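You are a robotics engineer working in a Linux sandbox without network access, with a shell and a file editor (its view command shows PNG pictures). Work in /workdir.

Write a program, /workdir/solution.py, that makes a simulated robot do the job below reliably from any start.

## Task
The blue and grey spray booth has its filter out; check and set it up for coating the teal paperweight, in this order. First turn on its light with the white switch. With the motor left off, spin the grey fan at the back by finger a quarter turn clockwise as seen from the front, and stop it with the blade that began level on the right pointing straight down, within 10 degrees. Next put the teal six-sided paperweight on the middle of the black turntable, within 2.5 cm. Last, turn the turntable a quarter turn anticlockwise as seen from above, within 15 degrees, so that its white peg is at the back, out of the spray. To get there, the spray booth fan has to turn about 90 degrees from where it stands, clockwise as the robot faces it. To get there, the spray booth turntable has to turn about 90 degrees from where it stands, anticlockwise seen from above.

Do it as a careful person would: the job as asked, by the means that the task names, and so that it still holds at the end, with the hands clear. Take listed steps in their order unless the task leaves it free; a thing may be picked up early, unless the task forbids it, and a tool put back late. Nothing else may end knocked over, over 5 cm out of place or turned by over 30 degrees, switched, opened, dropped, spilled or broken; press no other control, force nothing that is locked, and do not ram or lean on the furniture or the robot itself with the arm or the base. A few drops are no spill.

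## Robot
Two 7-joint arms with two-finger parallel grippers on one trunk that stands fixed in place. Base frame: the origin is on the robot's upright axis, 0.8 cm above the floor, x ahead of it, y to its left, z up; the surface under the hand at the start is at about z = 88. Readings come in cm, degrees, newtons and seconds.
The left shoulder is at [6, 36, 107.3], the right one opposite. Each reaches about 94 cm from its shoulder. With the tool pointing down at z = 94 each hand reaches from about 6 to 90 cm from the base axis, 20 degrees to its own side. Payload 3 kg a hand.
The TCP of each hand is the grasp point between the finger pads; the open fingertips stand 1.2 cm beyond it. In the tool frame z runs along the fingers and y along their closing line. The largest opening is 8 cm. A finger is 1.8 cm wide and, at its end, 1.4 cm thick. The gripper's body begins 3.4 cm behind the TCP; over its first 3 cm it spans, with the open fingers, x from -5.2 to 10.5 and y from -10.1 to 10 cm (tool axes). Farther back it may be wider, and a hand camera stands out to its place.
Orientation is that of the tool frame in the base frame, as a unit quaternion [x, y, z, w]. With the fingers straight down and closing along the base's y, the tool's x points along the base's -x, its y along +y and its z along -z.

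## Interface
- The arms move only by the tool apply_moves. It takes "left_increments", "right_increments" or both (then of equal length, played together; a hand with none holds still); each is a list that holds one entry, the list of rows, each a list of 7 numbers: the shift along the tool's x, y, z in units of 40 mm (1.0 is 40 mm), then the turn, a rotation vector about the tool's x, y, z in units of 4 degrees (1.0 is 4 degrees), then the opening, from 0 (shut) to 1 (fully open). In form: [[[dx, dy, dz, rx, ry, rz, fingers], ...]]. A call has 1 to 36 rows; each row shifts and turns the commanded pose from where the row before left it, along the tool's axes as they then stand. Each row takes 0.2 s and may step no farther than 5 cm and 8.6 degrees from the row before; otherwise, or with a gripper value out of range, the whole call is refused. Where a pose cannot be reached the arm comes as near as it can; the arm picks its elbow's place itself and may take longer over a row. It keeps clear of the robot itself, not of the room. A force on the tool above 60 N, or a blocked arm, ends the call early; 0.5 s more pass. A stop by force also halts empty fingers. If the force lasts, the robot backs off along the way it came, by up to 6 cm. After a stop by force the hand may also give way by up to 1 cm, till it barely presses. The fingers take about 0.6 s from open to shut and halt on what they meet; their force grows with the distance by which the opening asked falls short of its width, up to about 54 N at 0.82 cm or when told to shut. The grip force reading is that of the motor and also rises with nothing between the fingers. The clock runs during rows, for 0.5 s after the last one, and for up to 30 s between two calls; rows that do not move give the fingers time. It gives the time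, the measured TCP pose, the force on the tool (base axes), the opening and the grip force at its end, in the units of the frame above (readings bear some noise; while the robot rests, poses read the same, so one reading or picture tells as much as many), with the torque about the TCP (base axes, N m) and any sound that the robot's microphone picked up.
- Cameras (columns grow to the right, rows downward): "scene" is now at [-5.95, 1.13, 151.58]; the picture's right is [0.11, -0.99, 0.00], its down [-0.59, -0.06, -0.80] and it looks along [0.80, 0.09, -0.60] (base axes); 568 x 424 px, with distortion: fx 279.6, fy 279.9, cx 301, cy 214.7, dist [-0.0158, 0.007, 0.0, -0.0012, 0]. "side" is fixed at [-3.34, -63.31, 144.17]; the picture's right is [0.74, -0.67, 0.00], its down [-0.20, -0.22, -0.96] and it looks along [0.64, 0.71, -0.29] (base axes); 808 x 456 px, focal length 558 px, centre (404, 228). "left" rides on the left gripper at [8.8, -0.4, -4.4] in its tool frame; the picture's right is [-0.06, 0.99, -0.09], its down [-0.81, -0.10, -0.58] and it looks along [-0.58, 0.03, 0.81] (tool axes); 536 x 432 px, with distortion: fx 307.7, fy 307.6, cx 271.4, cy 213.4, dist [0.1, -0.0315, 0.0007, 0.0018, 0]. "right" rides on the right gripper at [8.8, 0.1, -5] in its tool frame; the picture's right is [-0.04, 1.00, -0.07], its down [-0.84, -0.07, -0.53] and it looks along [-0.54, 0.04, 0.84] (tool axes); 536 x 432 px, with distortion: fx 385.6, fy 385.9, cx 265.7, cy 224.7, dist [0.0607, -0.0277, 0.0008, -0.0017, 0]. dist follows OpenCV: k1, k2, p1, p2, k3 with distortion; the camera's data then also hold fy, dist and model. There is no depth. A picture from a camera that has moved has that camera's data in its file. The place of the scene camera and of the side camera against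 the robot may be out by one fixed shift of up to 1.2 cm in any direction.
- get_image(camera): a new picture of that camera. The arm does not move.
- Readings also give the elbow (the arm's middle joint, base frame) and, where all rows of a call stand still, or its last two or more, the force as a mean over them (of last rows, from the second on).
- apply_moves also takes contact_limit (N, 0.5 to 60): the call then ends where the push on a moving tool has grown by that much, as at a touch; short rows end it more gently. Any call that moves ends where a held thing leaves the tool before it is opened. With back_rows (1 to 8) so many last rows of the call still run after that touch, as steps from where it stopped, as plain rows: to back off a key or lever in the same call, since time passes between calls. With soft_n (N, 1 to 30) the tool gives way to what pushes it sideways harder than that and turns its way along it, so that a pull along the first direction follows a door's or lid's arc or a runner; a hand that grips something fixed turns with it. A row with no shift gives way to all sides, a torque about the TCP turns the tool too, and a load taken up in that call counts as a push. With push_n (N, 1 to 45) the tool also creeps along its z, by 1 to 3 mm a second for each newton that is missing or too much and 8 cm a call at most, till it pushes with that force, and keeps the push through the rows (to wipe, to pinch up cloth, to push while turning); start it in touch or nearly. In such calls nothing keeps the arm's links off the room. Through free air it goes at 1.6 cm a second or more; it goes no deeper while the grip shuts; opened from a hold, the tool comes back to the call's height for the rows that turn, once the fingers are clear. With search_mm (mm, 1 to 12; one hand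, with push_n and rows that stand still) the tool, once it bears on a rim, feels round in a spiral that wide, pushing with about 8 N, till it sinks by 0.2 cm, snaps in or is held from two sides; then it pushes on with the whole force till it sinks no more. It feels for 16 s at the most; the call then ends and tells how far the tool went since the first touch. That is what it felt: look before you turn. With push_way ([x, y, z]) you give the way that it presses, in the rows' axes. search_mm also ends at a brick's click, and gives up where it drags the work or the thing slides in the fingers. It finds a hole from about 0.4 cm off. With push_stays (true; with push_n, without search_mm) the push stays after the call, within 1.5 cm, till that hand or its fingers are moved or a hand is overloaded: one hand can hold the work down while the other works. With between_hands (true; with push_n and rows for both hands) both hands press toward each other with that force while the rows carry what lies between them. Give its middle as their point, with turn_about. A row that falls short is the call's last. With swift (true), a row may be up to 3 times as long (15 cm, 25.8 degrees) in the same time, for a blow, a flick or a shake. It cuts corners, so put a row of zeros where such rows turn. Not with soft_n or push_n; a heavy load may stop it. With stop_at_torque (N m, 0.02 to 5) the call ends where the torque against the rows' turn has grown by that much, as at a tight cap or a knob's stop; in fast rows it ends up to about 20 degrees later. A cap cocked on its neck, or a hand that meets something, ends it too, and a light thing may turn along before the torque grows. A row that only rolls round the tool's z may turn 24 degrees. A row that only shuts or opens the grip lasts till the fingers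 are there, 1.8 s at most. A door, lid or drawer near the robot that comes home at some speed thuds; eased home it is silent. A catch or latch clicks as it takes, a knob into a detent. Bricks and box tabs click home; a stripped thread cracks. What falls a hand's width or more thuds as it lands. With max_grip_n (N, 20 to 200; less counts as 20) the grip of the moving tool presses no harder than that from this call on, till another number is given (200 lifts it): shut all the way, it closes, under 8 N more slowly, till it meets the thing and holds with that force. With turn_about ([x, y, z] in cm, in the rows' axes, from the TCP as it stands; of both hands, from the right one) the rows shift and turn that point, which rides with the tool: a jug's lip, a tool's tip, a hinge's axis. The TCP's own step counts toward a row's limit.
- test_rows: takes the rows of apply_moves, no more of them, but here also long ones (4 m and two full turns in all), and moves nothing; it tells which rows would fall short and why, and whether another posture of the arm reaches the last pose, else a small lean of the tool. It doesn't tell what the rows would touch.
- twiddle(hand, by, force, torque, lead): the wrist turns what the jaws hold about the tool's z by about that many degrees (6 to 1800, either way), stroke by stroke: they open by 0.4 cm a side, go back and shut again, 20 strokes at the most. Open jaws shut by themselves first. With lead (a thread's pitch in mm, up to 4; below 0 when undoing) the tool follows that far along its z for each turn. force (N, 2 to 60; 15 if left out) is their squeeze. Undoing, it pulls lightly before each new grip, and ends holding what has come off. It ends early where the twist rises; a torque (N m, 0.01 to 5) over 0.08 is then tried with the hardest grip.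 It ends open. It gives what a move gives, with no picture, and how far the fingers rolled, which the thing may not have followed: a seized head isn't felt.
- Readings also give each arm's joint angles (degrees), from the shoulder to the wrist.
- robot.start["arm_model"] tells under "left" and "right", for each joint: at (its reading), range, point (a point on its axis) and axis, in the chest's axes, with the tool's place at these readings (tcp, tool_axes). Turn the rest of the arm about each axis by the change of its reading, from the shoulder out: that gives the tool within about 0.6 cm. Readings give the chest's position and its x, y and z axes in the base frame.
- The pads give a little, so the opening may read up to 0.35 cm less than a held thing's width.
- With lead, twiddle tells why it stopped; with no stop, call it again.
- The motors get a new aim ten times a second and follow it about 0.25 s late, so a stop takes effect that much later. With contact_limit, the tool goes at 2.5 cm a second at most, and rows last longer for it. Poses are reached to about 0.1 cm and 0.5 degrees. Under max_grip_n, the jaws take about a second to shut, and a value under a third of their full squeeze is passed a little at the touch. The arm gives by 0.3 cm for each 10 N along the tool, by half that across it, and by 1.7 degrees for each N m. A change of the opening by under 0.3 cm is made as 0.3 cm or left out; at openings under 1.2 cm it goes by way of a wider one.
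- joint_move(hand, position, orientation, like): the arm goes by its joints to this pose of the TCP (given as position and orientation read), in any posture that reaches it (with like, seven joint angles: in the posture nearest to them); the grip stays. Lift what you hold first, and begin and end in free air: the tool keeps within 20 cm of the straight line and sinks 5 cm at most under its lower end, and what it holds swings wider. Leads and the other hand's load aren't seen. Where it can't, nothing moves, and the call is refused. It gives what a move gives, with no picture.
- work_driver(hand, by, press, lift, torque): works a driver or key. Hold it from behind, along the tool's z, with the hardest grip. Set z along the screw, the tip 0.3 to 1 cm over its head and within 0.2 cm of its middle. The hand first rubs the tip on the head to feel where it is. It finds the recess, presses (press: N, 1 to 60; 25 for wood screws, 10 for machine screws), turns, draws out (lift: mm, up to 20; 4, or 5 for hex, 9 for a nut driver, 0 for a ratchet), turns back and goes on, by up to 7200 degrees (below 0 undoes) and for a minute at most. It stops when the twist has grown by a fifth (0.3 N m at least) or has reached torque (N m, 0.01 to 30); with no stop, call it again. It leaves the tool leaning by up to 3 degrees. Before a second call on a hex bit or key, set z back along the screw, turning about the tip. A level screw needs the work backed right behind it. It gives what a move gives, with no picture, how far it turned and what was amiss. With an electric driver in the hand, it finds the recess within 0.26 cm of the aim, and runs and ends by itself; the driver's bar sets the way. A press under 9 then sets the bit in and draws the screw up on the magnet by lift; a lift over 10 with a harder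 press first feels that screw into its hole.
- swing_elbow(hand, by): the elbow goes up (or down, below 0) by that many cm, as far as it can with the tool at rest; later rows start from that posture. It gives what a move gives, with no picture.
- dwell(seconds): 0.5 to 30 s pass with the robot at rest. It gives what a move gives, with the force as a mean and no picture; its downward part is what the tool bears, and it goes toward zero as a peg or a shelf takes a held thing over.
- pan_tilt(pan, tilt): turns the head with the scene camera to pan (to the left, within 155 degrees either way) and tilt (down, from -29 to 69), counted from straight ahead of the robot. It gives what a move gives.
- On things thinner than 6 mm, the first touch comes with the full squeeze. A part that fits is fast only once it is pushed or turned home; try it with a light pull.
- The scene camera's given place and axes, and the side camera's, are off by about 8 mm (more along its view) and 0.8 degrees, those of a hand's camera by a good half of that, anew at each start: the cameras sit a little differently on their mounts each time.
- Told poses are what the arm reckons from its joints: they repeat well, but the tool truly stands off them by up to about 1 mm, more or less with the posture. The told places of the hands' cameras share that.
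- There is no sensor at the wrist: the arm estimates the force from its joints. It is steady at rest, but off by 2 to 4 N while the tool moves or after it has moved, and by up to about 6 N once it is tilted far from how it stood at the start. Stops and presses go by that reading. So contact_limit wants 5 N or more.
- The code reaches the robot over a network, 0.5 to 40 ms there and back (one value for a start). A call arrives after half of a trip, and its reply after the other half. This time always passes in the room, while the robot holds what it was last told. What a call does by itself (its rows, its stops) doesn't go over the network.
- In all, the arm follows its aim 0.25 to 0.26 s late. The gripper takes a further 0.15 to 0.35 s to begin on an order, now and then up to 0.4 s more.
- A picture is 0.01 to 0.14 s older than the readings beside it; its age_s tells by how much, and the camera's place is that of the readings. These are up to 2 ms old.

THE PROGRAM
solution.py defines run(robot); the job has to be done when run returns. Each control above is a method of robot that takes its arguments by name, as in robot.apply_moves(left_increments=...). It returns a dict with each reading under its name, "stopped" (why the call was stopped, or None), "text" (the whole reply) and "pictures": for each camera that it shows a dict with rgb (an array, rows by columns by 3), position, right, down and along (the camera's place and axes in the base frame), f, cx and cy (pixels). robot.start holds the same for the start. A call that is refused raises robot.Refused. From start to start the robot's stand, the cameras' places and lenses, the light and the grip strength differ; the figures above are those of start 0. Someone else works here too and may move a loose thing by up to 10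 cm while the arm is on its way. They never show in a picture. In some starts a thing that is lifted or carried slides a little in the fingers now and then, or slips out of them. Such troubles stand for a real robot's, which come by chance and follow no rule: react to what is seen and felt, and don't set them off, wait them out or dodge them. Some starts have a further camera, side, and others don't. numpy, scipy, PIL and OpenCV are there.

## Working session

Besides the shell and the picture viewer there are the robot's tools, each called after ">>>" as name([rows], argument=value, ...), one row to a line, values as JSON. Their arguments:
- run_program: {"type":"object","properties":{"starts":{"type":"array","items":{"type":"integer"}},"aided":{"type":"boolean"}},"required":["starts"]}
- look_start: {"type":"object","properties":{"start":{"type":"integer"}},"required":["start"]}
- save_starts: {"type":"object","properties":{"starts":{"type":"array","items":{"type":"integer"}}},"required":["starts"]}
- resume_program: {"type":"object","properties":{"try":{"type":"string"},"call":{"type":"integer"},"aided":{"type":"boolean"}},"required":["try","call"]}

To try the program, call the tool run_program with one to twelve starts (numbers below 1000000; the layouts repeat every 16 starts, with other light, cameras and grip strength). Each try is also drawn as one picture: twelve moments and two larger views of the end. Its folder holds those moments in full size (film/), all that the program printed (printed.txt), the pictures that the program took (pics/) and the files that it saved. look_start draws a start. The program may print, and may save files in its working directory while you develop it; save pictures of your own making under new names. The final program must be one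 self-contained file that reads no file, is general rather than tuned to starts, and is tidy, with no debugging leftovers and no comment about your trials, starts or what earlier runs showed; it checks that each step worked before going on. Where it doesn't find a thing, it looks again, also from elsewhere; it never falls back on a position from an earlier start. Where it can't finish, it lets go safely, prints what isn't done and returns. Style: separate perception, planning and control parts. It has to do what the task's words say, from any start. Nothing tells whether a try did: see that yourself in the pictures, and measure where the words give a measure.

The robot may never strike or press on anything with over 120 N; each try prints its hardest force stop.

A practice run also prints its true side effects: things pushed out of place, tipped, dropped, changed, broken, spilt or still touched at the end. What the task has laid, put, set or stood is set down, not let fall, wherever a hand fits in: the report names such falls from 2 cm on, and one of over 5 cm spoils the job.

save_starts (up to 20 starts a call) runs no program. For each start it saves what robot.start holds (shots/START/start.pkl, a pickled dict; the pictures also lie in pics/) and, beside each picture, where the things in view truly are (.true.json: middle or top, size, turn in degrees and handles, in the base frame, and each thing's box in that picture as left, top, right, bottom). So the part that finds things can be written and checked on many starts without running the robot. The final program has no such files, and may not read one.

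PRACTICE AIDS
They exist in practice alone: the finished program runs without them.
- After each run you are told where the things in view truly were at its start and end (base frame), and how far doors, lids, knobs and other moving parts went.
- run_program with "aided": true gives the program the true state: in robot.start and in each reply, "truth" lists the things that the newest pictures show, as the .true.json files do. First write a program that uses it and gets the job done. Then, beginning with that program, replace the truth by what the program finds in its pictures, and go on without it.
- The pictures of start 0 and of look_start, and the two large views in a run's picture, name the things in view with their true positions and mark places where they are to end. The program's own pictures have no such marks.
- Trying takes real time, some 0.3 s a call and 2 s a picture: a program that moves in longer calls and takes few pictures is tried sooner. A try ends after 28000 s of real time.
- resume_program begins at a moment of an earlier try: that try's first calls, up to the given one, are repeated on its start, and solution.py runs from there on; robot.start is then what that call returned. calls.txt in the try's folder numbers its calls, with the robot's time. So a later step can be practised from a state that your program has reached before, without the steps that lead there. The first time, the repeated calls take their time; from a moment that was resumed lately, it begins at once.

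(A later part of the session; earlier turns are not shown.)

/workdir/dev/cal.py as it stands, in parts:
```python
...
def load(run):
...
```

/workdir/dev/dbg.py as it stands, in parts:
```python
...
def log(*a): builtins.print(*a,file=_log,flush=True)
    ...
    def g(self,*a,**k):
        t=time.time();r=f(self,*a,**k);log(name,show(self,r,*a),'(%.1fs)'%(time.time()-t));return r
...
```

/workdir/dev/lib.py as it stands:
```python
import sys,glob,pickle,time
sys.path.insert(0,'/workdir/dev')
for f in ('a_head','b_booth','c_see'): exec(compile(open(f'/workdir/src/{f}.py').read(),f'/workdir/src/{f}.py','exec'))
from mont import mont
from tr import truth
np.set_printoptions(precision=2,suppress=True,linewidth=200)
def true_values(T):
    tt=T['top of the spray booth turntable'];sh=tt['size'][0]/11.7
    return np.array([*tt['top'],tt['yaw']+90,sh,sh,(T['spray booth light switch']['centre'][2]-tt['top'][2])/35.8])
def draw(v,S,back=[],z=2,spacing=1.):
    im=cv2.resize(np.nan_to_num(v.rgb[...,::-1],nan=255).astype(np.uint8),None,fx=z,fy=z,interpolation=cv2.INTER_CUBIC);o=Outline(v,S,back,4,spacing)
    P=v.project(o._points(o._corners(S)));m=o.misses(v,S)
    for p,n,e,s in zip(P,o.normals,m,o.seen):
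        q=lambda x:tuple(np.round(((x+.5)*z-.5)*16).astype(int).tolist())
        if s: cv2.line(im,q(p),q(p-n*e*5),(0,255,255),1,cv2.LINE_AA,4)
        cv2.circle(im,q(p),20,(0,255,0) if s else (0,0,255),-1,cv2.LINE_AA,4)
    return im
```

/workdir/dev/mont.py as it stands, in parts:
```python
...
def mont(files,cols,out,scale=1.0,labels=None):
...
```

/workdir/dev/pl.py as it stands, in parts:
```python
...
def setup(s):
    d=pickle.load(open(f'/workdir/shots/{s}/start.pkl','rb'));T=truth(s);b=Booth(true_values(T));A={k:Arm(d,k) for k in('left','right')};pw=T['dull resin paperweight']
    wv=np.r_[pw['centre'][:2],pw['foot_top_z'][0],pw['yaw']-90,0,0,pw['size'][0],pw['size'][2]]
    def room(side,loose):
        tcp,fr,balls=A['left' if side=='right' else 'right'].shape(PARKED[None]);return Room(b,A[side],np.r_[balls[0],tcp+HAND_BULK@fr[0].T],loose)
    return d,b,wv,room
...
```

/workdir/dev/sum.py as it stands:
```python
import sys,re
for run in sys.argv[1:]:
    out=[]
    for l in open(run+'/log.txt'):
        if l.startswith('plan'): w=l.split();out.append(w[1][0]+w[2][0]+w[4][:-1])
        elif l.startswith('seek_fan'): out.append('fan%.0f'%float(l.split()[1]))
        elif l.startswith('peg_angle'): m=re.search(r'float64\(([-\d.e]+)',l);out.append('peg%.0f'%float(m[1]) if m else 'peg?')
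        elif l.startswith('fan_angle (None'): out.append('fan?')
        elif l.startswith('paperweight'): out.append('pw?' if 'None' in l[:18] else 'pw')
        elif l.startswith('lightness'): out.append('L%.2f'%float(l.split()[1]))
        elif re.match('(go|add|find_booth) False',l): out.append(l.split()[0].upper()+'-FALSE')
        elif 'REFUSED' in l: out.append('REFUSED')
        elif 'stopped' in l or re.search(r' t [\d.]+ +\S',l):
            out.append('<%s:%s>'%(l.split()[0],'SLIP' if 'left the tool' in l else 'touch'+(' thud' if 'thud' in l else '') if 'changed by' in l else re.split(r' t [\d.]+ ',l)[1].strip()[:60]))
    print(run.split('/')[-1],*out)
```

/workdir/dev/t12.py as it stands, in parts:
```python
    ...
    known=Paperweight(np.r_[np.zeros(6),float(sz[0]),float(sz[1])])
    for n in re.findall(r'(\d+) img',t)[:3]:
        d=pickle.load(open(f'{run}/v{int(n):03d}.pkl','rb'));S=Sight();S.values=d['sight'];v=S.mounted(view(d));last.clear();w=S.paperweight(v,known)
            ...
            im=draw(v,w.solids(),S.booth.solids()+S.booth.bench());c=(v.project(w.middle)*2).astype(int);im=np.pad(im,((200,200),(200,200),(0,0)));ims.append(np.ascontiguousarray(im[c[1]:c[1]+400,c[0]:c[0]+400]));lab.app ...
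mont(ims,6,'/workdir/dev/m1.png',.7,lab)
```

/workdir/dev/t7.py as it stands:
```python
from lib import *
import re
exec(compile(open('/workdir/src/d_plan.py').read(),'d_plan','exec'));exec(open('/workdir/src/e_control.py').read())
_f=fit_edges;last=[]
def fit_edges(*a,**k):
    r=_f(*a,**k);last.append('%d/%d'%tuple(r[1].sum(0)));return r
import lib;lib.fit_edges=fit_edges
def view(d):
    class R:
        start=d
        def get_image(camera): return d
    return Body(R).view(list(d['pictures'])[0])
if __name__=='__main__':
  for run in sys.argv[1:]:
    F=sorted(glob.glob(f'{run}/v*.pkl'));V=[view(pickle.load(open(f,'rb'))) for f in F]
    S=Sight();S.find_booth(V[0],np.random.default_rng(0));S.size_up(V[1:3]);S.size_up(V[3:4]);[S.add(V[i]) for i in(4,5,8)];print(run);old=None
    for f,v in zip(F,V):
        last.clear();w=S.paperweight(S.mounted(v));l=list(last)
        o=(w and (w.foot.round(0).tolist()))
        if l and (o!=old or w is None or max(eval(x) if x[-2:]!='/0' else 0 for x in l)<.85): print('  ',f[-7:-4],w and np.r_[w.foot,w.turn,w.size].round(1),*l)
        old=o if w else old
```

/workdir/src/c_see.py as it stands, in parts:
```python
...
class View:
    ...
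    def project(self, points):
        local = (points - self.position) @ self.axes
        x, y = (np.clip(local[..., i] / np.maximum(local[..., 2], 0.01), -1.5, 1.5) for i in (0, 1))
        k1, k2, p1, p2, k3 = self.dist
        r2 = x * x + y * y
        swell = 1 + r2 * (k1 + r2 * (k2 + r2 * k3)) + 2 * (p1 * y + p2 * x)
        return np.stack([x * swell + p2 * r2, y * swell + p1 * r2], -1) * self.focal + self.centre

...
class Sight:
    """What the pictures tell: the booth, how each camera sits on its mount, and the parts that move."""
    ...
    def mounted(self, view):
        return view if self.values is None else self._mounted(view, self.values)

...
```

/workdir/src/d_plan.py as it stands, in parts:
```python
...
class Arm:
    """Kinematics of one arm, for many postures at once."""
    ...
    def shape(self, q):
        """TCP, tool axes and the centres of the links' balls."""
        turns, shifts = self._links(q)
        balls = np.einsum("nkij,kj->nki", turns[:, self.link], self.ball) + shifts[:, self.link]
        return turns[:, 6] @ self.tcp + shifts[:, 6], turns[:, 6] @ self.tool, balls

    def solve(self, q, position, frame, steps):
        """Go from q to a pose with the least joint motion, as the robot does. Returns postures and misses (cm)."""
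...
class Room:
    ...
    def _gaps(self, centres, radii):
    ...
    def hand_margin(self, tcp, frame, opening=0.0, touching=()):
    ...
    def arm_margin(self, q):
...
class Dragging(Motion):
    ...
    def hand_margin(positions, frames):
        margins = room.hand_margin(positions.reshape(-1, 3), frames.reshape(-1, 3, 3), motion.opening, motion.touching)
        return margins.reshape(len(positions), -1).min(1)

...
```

```bash
cd /workdir && python dev/sum.py runs/015_*; for r in runs/015_*; do echo $r; awk '/DROP/{f=1} f' $r/log.txt | grep -E "DROP|^paperweight" | cut -c1-100 | head -5; done; for r in runs/015_*; do sed -n '/plan Pressing/,/fan_angle/p' $r/log.txt | grep -E "stopped|click"| sed 's/stopped in row \([0-9]*\).*row.s li/STOP \1/' | cut -c1-200; done
```

```text
015_start102 Vl6.9 Vr2.7 REFUSED Pr1.9 <38:touch> L-0.01 L0.01 <42:touch> L-0.01 L0.01 <46:touch> L0.46 L0.01 fan-0 Sr0.2 Sl0.8 fan-48 Sl0.7 Sr0.1 fan-91 pw? Vl4.0 pw peg? Vl4.0 peg-89 Cl1.1 pw pw <104:stopped in row 4 (left hand): the arm was blocked; the comma> <106:stopped in row 4 (left hand): the arm was blocked; the comma> pw Cl1.0 Cr1.5 pw pw <128:touch> pw Cr1.8 pw pw <137:touch> pw Cr1.8 pw pw <151:touch> pw peg-93 Dr1.9 <159:touch> pw peg-0
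015_start120 Vl7.0 Vr4.0 Pr2.0 <27:touch> L0.38 L-0.07 fan-0 Sr1.3 fan-44 Sr1.3 fan-88 pw? Vr4.0 pw peg-89 Cr2.0 pw pw pw? Vr4.0 pw Cr2.0 pw pw Cr2.0 pw pw? pw? Vr4.0 pw Cr2.0 pw pw Cr2.0 pw pw? pw? Vr4.0 pw Cr2.0 pw pw Cr2.0 pw? pw? Vr4.0 pw Cr2.0 pw pw Cr2.0 pw? pw? Vr4.0 pw Cr2.0 pw pw
015_start124 Vl7.0 Vr4.0 Pr1.9 <26:touch> L0.32 L-0.08 fan-0 Sr1.3 fan-46 Sr1.3 fan-89 pw? Vr4.0 pw peg-88 Cr2.0 pw pw? pw Cr2.0 pw pw pw? Vr4.0 pw? Vr4.0 pw? Vr4.0 pw Cr2.0 pw pw Cr2.0 pw pw pw Cr2.0 pw? pw? Vr4.0 pw? Vr4.0 pw Cr2.0 pw pw Cr2.0 pw? pw Cr2.0 pw pw? pw Cr2.0 pw? pw Cr2.0 pw pw
015_start23 Vl7.0 Vr4.0 Pr2.0 <25:touch> L-0.03 L-0.05 <29:touch> L0.33 L-0.05 fan-0 Sr1.0 Sl1.0 fan-44 Sr1.3 fan-90 pw? Vr4.0 pw peg-89 Cr2.0 pw pw pw? Vr4.0 pw? Vr4.0 pw Cr2.0 pw? pw? Vr4.0 pw Cr2.0 pw? pw? Vr4.0 pw Cr2.0 pw pw pw Cr2.0 pw pw? pw Cr2.0 pw pw? pw Cr2.0 pw pw? pw Cr2.0 pw pw? pw Cr2.0 pw pw? pw Cr2.0 pw pw? pw
015_start27 Vl7.0 Vr4.0 Pr2.0 <24:touch> L0.03 L0.03 <28:touch> L0.46 L0.03 fan-0 Sr1.2 fan-46 Sr1.0 Sl1.3 fan-90 pw? Vl4.0 pw peg-90 Cl2.0 pw pw pw Cl2.0 pw pw <98:touch> pw peg-92 Dl1.8 <108:touch> pw peg3
015_start97 Vl7.0 Vr4.0 Pr2.0 <29:touch> L0.42 L-0.00 fan-0 Sr0.6 Sl0.8 fan-45 Sr0.6 Sl0.8 fan-88 pw? Vr4.0 pw peg-90 Cr2.0 pw pw pw Cr2.0 pw pw <85:touch> pw Cr2.0 pw pw <99:touch> pw peg-90 Dr1.7 <107:touch> pw peg-2
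runs/015_start102
DROP at 9.758506049697784
paperweight [ 42.38 -15.51  76.82] turn -32.4 size [5.08 3.71] lean [-0.22  0.05] {} (0.1s)
paperweight [ 42.44 -15.7   76.82] turn -33.9 size [4.9 3.7] lean [-0.15 -0.03] {} (0.1s)
paperweight [ 42.11 -15.81  76.65] turn 24.8 size [4.96 3.71] lean [-0.1   0.05] {} (0.1s)
paperweight [ 42.5  -15.51  76.81] turn -31.0 size [4.85 3.73] lean [-0.19 -0.08] {} (0.1s)
runs/015_start120
DROP at 9.890609234784055
paperweight None (0.2s)
paperweight [47.72 -7.25 96.81] turn -7.8 size [5.92 4.56] lean [-0.06 -0.04] {} (0.2s)
paperweight [47.68 -6.7  96.55] turn 28.5 size [5.85 4.6 ] lean [-0.13 -0.18] {} (0.1s)
paperweight [47.68 -6.72 96.55] turn 28.0 size [5.86 4.59] lean [-0.13 -0.18] {} (0.1s)
runs/015_start124
DROP at 10.607806570373384
paperweight None (0.1s)
paperweight None (0.3s)
paperweight None (0.3s)
paperweight [56.    1.48 98.91] turn -39.1 size [6.04 4.56] lean [-0.13 -0.2 ] {} (0.1s)
runs/015_start23
DROP at 9.808978795578064
paperweight None (0.1s)
paperweight None (0.1s)
paperweight [47.53  3.66 85.  ] turn -7.6 size [5.55 3.92] lean [-0.12 -0.15] {} (0.1s)
paperweight None (0.1s)
runs/015_start27
DROP at 10.629578815942319
paperweight [55.7   2.22 83.43] turn -23.6 size [5.28 4.  ] lean [-0.03 -0.02] {} (0.1s)
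paperweight [55.84  2.16 83.51] turn 37.9 size [5.39 4.02] lean [-0.08 -0.02] {} (0.1s)
paperweight [55.63  2.25 83.52] turn -23.1 size [5.29 4.  ] lean [ 0.   -0.04] {} (0.1s)
paperweight [68.52  3.34 85.1 ] turn -20.2 size [5.13 3.98] lean [-0.  0.] {} (0.1s)
runs/015_start97
DROP at 9.795914974181525
paperweight [43.14 -6.47 80.47] turn -22.3 size [4.84 3.8 ] lean [-0.03 -0.02] {} (0.1s)
paperweight [43.21 -6.52 80.5 ] turn -22.9 size [4.81 3.83] lean [ 0.01 -0.01] {} (0.1s)
paperweight [43.74 -6.19 80.48] turn 36.5 size [4.89 3.83] lean [-0.17 -0.09] {} (0.1s)
paperweight [43.21 -6.52 80.5 ] turn -23.1 size [4.8  3.83] lean [ 0.01 -0.01] {} (0.1s)
    38 mv right [47.03, -32.09, 110.15] [-16. -38.  20. 153.  20.  44. -16.] F [-2.0, -0.1, -3.2] op 0.0 t 58.2 STOP 15 
    42 mv right [47.01, -32.1, 110.12] [-14. -38.  19. 154.  19.  43. -16.] F [-6.1, 1.0, -0.9] op 0.0 t 69.8 STOP 16 
    46 mv right [47.18, -32.15, 110.17] [-14. -37.  18. 154.  18.  43. -16.] F [-1.9, -0.3, 0.6] op 0.0 t 81.6 STOP 17 click
    27 mv right [55.0, -27.24, 138.85] [ 13. -22.  -0. 104.  -6.  72.  14.] F [-3.1, 0.0, 0.7] op 0.0 t 44.2 STOP 17 click
    26 mv right [57.06, -25.78, 141.41] [ 10. -15.   5.  92. -11.  78.  26.] F [-1.2, 2.6, -1.5] op 0.0 t 43.5 STOP 16 click
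    25 mv right [54.36, -15.97, 121.76] [ 20. -21.   4. 128. -10.  48.  25.] F [-2.4, -1.8, 0.3] op 0.0 t 43.6 STOP 15 
    29 mv right [54.76, -16.06, 122.06] [ 19. -21.   5. 127. -10.  48.  24.] F [-5.8, -1.3, 2.1] op 0.0 t 55.6 STOP 19 click
    24 mv right [60.71, -14.79, 120.38] [ 20. -10.   3. 120. -13.  43.  27.] F [-3.3, -2.8, -0.5] op 0.0 t 43.8 STOP 15 
    28 mv right [61.0, -14.74, 120.51] [ 19. -10.   4. 120. -13.  43.  26.] F [-6.1, -2.0, 0.3] op 0.0 t 55.7 STOP 18 click
    29 mv right [46.27, -24.84, 115.78] [ 19. -40.  -0. 151. -16.  44.  33.] F [-3.6, 1.1, 2.2] op 0.0 t 48.8 STOP 17 click
```

```bash
cd /workdir && sed -n '/plan Pressing/,/fan_angle/p' runs/015_start102/log.txt | sed 's/stopped in row \([0-9]*\).*row.s li/STOP \1/' | cut -c1-200 | grep -v -E "img|lightness"; sed -n '/plan Carrying/,/plan Dragging/p' runs/015_start102/log.txt | sed 's/stopped in row \([0-9]*\).*row.s li/STOP \1/' | cut -c1-200 | grep -v -E "img| jm " | head -40
```

```text
plan Pressing right margin 1.97 [ 0.29 70.  ] [-12. -69.  15. 160.  19.  69. -16.] by  (0.6s)
    30 jm right [   4.  -31.   53.  148.  118.   -3. -148.] dev 1.6cm t 41.5  
    31 jm right [   2.  -38.   44.  150.  100.   11. -125.] dev 0.2cm t 42.8  
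    32 jm right [ -1. -45.  36. 152.  81.  25. -98.] dev 0.1cm t 44.1  
    33 jm right [ -3. -52.  28. 155.  58.  38. -69.] dev 1.3cm t 45.5  
    34 jm right [-10. -62.  23. 157.  41.  55. -44.] dev 0.7cm t 46.9  
    35 jm right [-12. -69.  14. 160.  19.  69. -15.] dev 0.3cm t 48.3  
go True (10.3s)
add True tt [ 53.54 -14.58  77.86] sw [ 48.95 -31.89 108.79] fan [ 74.58 -11.99  92.63] [7.005, 0.946, 0.947, 0.864, -0.126] L [ 0.18 -0.44 -0.35] R [ 0.44  0.16 -0.12] (0.5s)
    37 mv right [45.17, -32.31, 109.22] [-14. -41.  20. 157.  21.  44. -17.] F [-2.9, 1.0, -1.7] op 0.0 t 54.7  
    38 mv right [47.03, -32.09, 110.15] [-16. -38.  20. 153.  20.  44. -16.] F [-2.0, -0.1, -3.2] op 0.0 t 58.2 STOP 15 
    39 mv right [33.99, -31.76, 116.02] [-11. -70.  14. 161.  18.  68. -15.] F [-0.5, 1.2, -0.5] op 0.0 t 60.1  
    41 mv right [45.21, -32.41, 109.21] [-13. -41.  18. 158.  20.  43. -17.] F [-1.7, -1.0, -0.7] op 0.0 t 66.0  
    42 mv right [47.01, -32.1, 110.12] [-14. -38.  19. 154.  19.  43. -16.] F [-6.1, 1.0, -0.9] op 0.0 t 69.8 STOP 16 
    43 mv right [34.0, -31.85, 116.12] [-10. -70.  13. 161.  17.  68. -14.] F [-0.1, -0.3, -2.2] op 0.0 t 71.7  
    45 mv right [45.27, -32.46, 109.18] [-12. -41.  18. 158.  19.  42. -17.] F [-1.4, -0.4, -0.1] op 0.0 t 77.6  
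    46 mv right [47.18, -32.15, 110.17] [-14. -37.  18. 154.  18.  43. -16.] F [-1.9, -0.3, 0.6] op 0.0 t 81.6 STOP 17 click
    47 mv right [33.89, -31.77, 115.99] [ -9. -70.  13. 162.  17.  68. -14.] F [-0.5, 0.5, -2.1] op 0.0 t 83.5  
fan_angle (np.float64(-0.011326342198913068), None) (0.1s)
plan Carrying left margin 1.12 [-0.99 -4.54 45.11] [  63.    7.    1.  140. -148.   14.  -24.] by  (1.8s)
go True (3.6s)
    96 mv left [25.85, -9.05, 89.29] [  61.    7.    3.  140. -148.   14.  -25.] F [1.7, 0.0, 0.8] op 8.0 t 169.6  
paperweight [ 31.39 -16.28  75.85] turn 7.1 size [4.78 3.62] lean [0. 0.] {} (0.1s)
    98 mv left [29.1, -13.16, 81.98] [  58.   24.    6.  129. -153.   19.  -20.] F [1.4, 1.1, 2.0] op 8.0 t 173.8  
paperweight [ 31.4  -16.21  75.85] turn 7.0 size [4.76 3.61] lean [ 0. -0.] {} (0.3s)
    100 mv left [31.43, -16.21, 78.13] [  57.   33.    6.  120. -154.   20.  -20.] F [-0.3, 0.8, 1.4] op 8.0 t 177.0  
    101 mv left [31.41, -16.21, 78.12] [  57.   33.    6.  120. -154.   20.  -21.] F [-0.4, 0.5, 1.8] op 4.49 t 179.0  
    102 mv left [31.39, -16.21, 79.94] [  57.   31.    6.  121. -153.   18.  -22.] F [1.6, 0.5, -1.7] op 4.49 t 180.3  
    103 mv left [40.26, -15.6, 81.12] [  62.   33.   -7.  116. -122.   18.  -35.] F [0.0, 1.2, 1.1] op 4.49 t 184.4  
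    104 mv left [42.74, -15.81, 81.17] [  60.   35.   -7.  112. -124.   16.  -36.] F [0.5, 1.0, -1.0] op 4.49 t 186.5 stopped in row 4 (left hand): the arm was blocked; the commanded pose is now the m
DROP at 9.758506049697784
    105 mv left [42.76, -15.83, 81.16] [  60.   35.   -7.  112. -124.   16.  -36.] F [0.4, 0.7, 0.3] op 8.0 t 187.8  
    106 mv left [40.83, -14.6, 83.77] [  61.   29.   -8.  118. -122.   16.  -37.] F [1.2, -0.3, -1.0] op 8.0 t 189.1 stopped in row 4 (left hand): the arm was blocked; the commanded pose is now the me
paperweight [ 42.38 -15.51  76.82] turn -32.4 size [5.08 3.71] lean [-0.22  0.05] {} (0.1s)
plan Carrying left margin 1.07 [-0.9  37.62 54.55] [  86.   13.  -25.  135. -112.   22.  -45.] by  (1.6s)
plan Carrying right margin 1.56 [ -0.57 -23.46  44.94] [ -6.   9.  72. 155. -77.  70. -18.] by  (1.6s)
    108 mv left [40.79, -14.63, 83.82] [  61.   29.   -8.  118. -122.   16.  -37.] F [-0.4, 0.5, 0.5] op 0.0 t 194.3  
go True (16.4s)
go True (11.7s)
    124 mv right [32.28, -10.09, 88.08] [ -4.   8.  69. 155. -77.  69. -18.] F [0.9, -2.5, -0.5] op 7.95 t 219.2  
paperweight [ 42.44 -15.7   76.82] turn -33.9 size [4.9 3.7] lean [-0.15 -0.03] {} (0.1s)
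    126 mv right [38.27, -13.6, 82.55] [ -6.  21.  55. 153. -96.  66. -12.] F [0.1, -1.3, -0.2] op 7.95 t 223.5  
paperweight [ 42.11 -15.81  76.65] turn 24.8 size [4.96 3.71] lean [-0.1   0.05] {} (0.1s)
    128 mv right [41.59, -15.34, 79.28] [  -6.   30.   48.  148. -101.   70.  -17.] F [-0.7, -1.7, 2.0] op 7.95 t 226.9 STOP 7n 
    129 mv right [32.29, -10.16, 88.07] [ -2.   8.  68. 155. -76.  69. -18.] F [-0.1, -4.6, 0.0] op 7.95 t 228.6  
paperweight [ 42.5  -15.51  76.81] turn -31.0 size [4.85 3.73] lean [-0.19 -0.08] {} (0.1s)
plan Carrying right margin 1.80 [ -0.63 -27.89  41.92] [  4.  -3.  59. 160. -76.  55. -15.] by  (1.5s)
    131 mv right [32.32, -10.15, 88.05] [ -2.   8.  68. 155. -76.  69. -18.] F [-0.3, -4.0, -0.1] op 0.0 t 231.9  
go True (4.0s)
    133 mv right [32.28, -11.28, 88.49] [  6.  -3.  57. 160. -76.  55. -16.] F [0.2, -0.9, -1.2] op 8.0 t 234.5  
paperweight [ 42.35 -15.6   76.89] turn -31.2 size [4.83 3.74] lean [-0.16 -0.02] {} (0.1s)
    135 mv right [37.98, -13.54, 82.4] [  4.  19.  47. 153. -96.  66. -11.] F [-1.0, -1.8, 1.1] op 8.0 t 238.6  
paperweight [ 42.19 -15.87  76.69] turn 25.8 size [4.93 3.76] lean [-0.14  0.08] {} (0.1s)
    137 mv right [41.53, -15.43, 79.25] [   5.   29.   41.  147. -100.   73.  -13.] F [-1.7, -2.8, 3.3] op 8.0 t 242.2 STOP 8n 
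    138 mv right [32.4, -11.32, 88.4] [  6.  -3.  58. 160. -76.  55. -16.] F [0.1, -2.3, -0.7] op 8.0 t 244.1  
paperweight [ 42.19 -15.61  76.91] turn -29.6 size [4.86 3.74] lean [-0.14 -0.02] {} (0.1s)
plan Carrying right margin 1.88 [ -0.99 -29.74  41.74] [ -0.  -4.  64. 159. -73.  54. -23.] by  (1.5s)
    140 mv right [32.42, -11.3, 88.41] [  6.  -3.  58. 160. -76.  55. -16.] F [0.1, -1.8, -0.6] op 0.0 t 247.6  
go True (3.9s)
```

```bash
cd /workdir && ls runs/015_start102/film runs/015_start102/pics | head -60 | tr '\n' ' '; sed -n 103,107p runs/015_start102/calls.txt; cd dev; cat > t13.py <<'E'
from pl import *
d,b,wv,room=setup(6);R=room('left',{})
arm=R.arm;print(np.degrees(arm.low),np.degrees(arm.high))
for q in ([57,33,6,120,-154,20,-21],[57,31,6,121,-153,18,-22],[62,33,-7,116,-122,18,-35],[60,35,-7,112,-124,16,-36],[61,29,-8,118,-122,16,-37]):
    q=np.radians([q]);tcp,frame,B=arm.shape(q);ga=R._gaps(B,arm.radius)[0]
    o=np.argsort(ga,axis=None)[:6];print(tcp,[(int(k),R.names[l],round(float(ga[k,l]),1)) for k,l in zip(*np.unravel_index(o,ga.shape))],R.hand_margin(tcp,frame,5,('bench','floor','turntable')),R.arm_margin(q))
print(B)
E
python t13.py
```

```text
runs/015_start102/film: 00_0s.png 01_12s.png 02_39s.png 03_60s.png 04_78s.png 05_97s.png 06_126s.png 07_150s.png 08_177s.png 09_208s.png 10_257s.png 11_301s.png  runs/015_start102/pics: 000_left.json 000_left.png 000_right.json 000_right.png 000_scene.json 000_scene.png 000_side.json 000_side.png 001_scene.json 001_scene.png 002_right.json 002_right.png 003_left.json 003_left.png 015_left.json 015_left.png 035_right.json 035_right.png 043_right.json 043_right.png 049_right.json 049_right.png 055_right.json 055_right.png 061_right.json 061_right.png 062_right.json 062_right.png 082_left.json 082_left.png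 090_left.json 090_left.png 099_left.json 099_left.png 100_left.json 100_left.png 108_left.json 108_left.png 109_left.json 109_left.png 116_left.json 116_left.png 121_left.json 121_left.png 123_left.json 103 186.5 s apply_moves
104 187.8 s apply_moves
105 189.1 s apply_moves
106 189.1 s get_image
107 194.3 s apply_moves
[-164.  -99. -164.    6. -164.  -33. -209.] [164.  99. 164. 174. 164. 179. 119.]
[[ 31.38 -16.42  78.54]] [(15, 'things on the left', 3.1), (20, 'things on the left', 3.9), (15, 'left wall', 5.1), (14, 'left wall', 5.2), (14, 'things on the left', 5.9), (14, 'left eaves', 6.0)] [2.6] [1.43]
[[ 30.83 -16.1   79.71]] [(15, 'things on the left', 3.3), (20, 'things on the left', 4.2), (15, 'left wall', 5.1), (14, 'left wall', 5.3), (14, 'left eaves', 5.7), (19, 'things on the left', 6.2)] [3.88] [1.57]
[[ 40.44 -15.18  81.04]] [(15, 'things on the left', 1.2), (15, 'left wall', 1.9), (14, 'left wall', 4.5), (16, 'left wall', 4.9), (14, 'things on the left', 5.3), (16, 'things on the left', 5.4)] [4.62] [0.62]
[[ 42.8  -15.94  81.29]] [(15, 'left wall', 0.6), (15, 'things on the left', 1.9), (14, 'left wall', 2.3), (14, 'left eaves', 3.6), (16, 'left wall', 4.1), (13, 'left eaves', 4.4)] [4.48] [0.29]
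[[ 41.47 -14.1   83.84]] [(15, 'left wall', 0.4), (15, 'things on the left', 1.8), (16, 'left wall', 3.2), (15, 'left eaves', 3.6), (14, 'left wall', 3.8), (14, 'left eaves', 4.0)] [7.15] [0.21]
[[[ -0.12  32.62 107.29]
  [  6.    36.01 107.29]
  [ 12.12  39.4  107.29]
  [  8.82  30.92 117.79]
  [ 10.7   27.53 124.78]
  [ 12.34  24.56 130.91]
  [ 12.64  13.11 130.53]
  [ 17.89  16.92 130.97]
  [ 23.14  20.73 131.41]
  [ 23.69   8.94 130.98]
  [ 25.53   6.89 126.8 ]
  [ 27.73   4.43 121.8 ]
  [ 29.38   7.3  116.32]
  [ 31.34   8.14 110.78]
  [ 33.58   6.58 105.34]
  [ 36.11   2.63 100.01]
  [ 35.97  -0.98 101.72]
  [ 35.82  -4.6  103.44]
  [ 33.24  -9.25  93.39]
  [ 29.89  -7.27  97.27]
  [ 26.54  -5.3  101.16]]]
```

View /workdir/runs/015_start102/film.png

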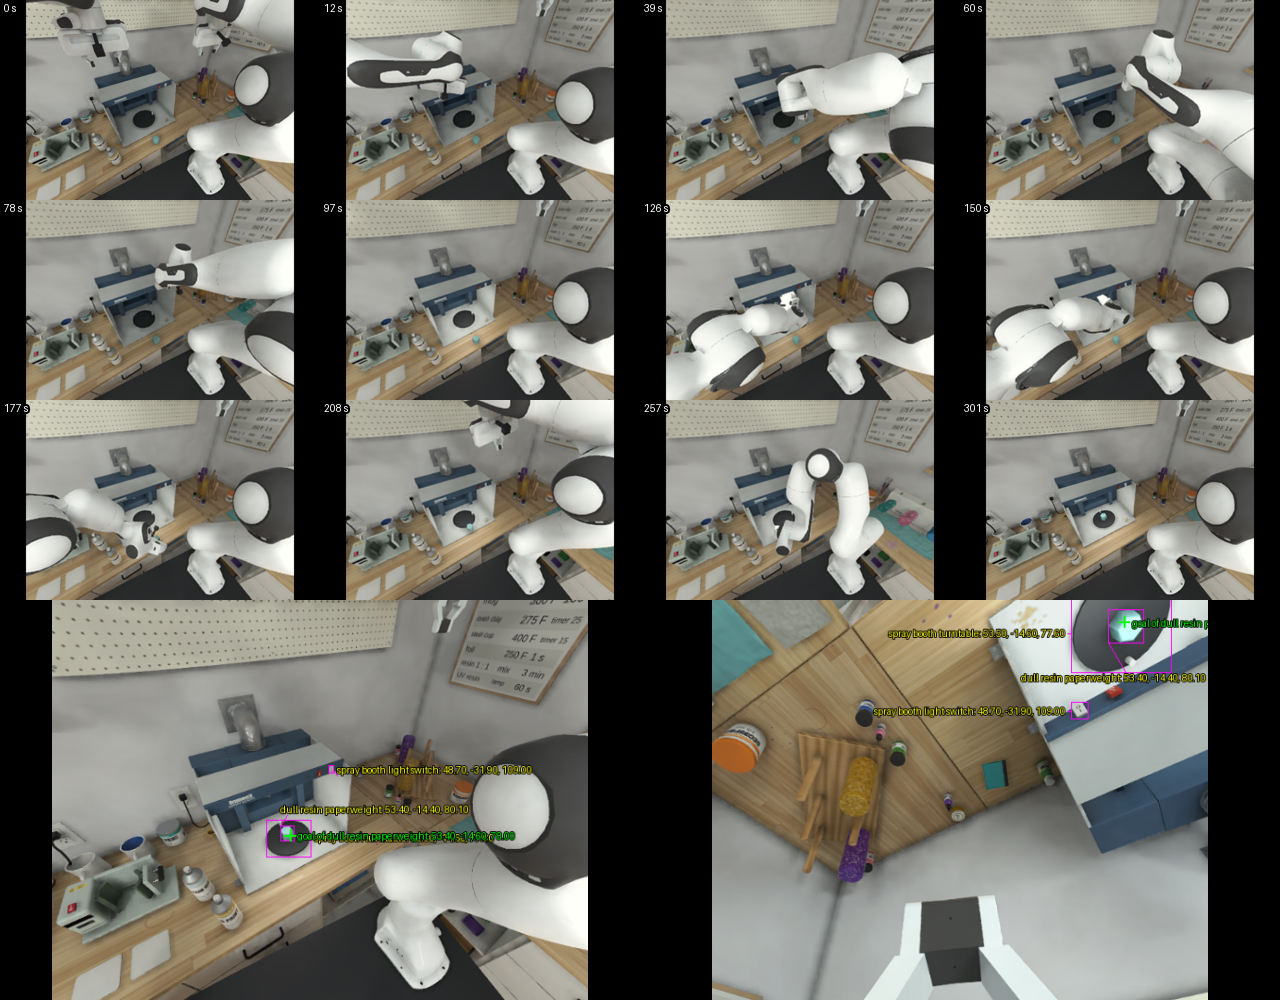

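```bash
cd /workdir/dev; cat > t14.py <<'E'
from pl import *
import re
from scipy.spatial.transform import Slerp
d=pickle.load(open('/workdir/shots/0/start.pkl','rb'));A={k:Arm(d,k) for k in('left','right')}
def sim(arm,q0,q1,n):
    p,R,_=arm.shape(np.array([q0,q1]));t=np.linspace(0,1,n+1)[1:];Rs=Slerp([0,1],Rotation.from_matrix(R))(t).as_matrix();q=q0[None];Q=[]
    for k,f in zip(t,Rs): q,_=arm.solve(q,(p[0]+k*(p[1]-p[0]))[None],f[None],4);Q.append(q[0])
    return np.array(Q)
if __name__=='__main__':
  for run in sys.argv[1:]:
    s=int(run.split('start')[1]);_,b,wv,room=setup(s%16);last={};out=[];cur=None
    for l in open(run+'/log.txt'):
        if l.startswith('plan'): w=l.split();cur=w[1];last['m'+w[2]]=float(w[4])
        m=re.match(r'\s+(\d+) (jm|mv) (\w+) (\[[^\]]*,[^\]]*\] )?\[([^\]]*)\]',l)
        if not m: continue
        q=np.radians([float(x) for x in m[5].split()]);arm=A[m[3]]
        if m[2]=='mv' and m[3] in last:
            q0=last[m[3]];e=[np.linalg.norm(arm.shape(sim(arm,q0,q,n)[-1:])[2]-arm.shape(q[None])[2],axis=2)[0] for n in(1,12)]
            Q=sim(arm,q0,q,12);Q+=np.linspace(0,1,13)[1:,None]*(q-Q[-1]);R=room(m[3],{});g=R._gaps(arm.shape(Q)[2][:,3:],arm.radius[3:]);g[...,[i for i,n in enumerate(R.names) if n.startswith('things')]]=99
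            if e[0].max()>1.5 or g.min()<1.3: out.append(f"{m[1]}{cur[0]}{m[3][0]} err {e[0].max():.1f}/{e[1].max():.1f} gap {g.min():.1f}(plan {2*last['m'+m[3]]:.1f}) {R.names[np.unravel_index(g.argmin(),g.shape)[2]]}")
        last[m[3]]=q
    print(run[-12:],' | '.join(out))
E
OMP_NUM_THREADS=1 python t14.py ../runs/01[2345]_*
```

```text
s/012_start1 
/012_start15 
/012_start22 96Cl err 1.9/0.4 gap 1.8(plan 2.3) left wall
/012_start26 66Sl err 0.1/0.1 gap 1.1(plan 1.5) fascia
/012_start28 
s/012_start3 
/013_start16 
/013_start18 
/013_start20 
/013_start21 
/013_start23 
/013_start24 
/013_start25 
/013_start27 
/013_start28 
/013_start29 
014_start102 64Sl err 0.1/0.1 gap 1.3(plan 1.6) left eaves | 72Sl err 0.1/0.1 gap 1.1(plan 1.5) fascia | 110Cl err 0.0/0.4 gap -1.1(plan 2.4) mast | 112Cl err 0.0/0.1 gap -0.8(plan 2.4) mast | 119Cl err 0.2/0.2 gap 1.0(plan 2.4) fascia
014_start106 61Sl err 0.1/0.0 gap 0.7(plan 1.2) fascia | 62Sl err 0.1/0.0 gap 0.9(plan 1.2) fascia
014_start110 
014_start111 
/014_start97 42Sr err 0.1/0.1 gap 1.3(plan 1.3) switches | 48Sr err 0.0/0.0 gap 1.2(plan 1.3) fascia | 49Sr err 0.1/0.1 gap 1.3(plan 1.3) fascia
/014_start99 
015_start102 75Sl err 0.2/0.1 gap 1.2(plan 1.5) fascia | 104Cl err 0.1/0.1 gap 0.6(plan 2.2) left wall | 105Cl err 0.0/0.0 gap 0.6(plan 2.2) left wall | 106Cl err 0.0/0.0 gap 0.3(plan 2.2) left wall | 108Cl err 0.0/0.0 gap 0.4(plan 2.1) left wall | 135Cr err 2.2/0.1 gap 8.8(plan 3.6) mast | 144Cr err 2.9/0.9 gap 7.6(plan 3.8) bench
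015_start120 
015_start124 
/015_start23 
/015_start27 
/015_start97 
```

```bash
cd /workdir/dev; python - <<'E'
import sys,re,pickle,numpy as np,glob,cv2
from t7 import *
ims=[];lab=[]
for run,c in (('015_start23',[47,3.4,87.5]),('015_start120',[47.2,-7.3,99.5]),('015_start124',[55.7,1.1,101.4])):
    t=open(f'../runs/{run}/log.txt').read();t=t[t.index('DROP'):]
    N=re.findall(r'(\d+) img',t);V=[]
    for n in N:
        d=pickle.load(open(f'../runs/{run}/v{int(n):03d}.pkl','rb'));S=Sight();S.values=d['sight'];v=S.mounted(view(d));V.append((np.linalg.norm(v.position-c),n,v,d))
    V2=sorted(V,key=lambda x:x[0])
    for _,n,v,d in [V[0],V[1],V2[0],V2[len(V2)//3]]:
        im=list(d['pictures'].values())[0]['rgb'][...,::-1];p=v.project(np.array(c)).astype(int);im=np.pad(im,((110,110),(110,110),(0,0)));ims.append(np.ascontiguousarray(im[p[1]:p[1]+220,p[0]:p[0]+220]));lab.append(run[-3:]+':'+n)
mont(ims,4,'/workdir/dev/m1.png',1.6,lab)
E
```

```text
(no output)
```

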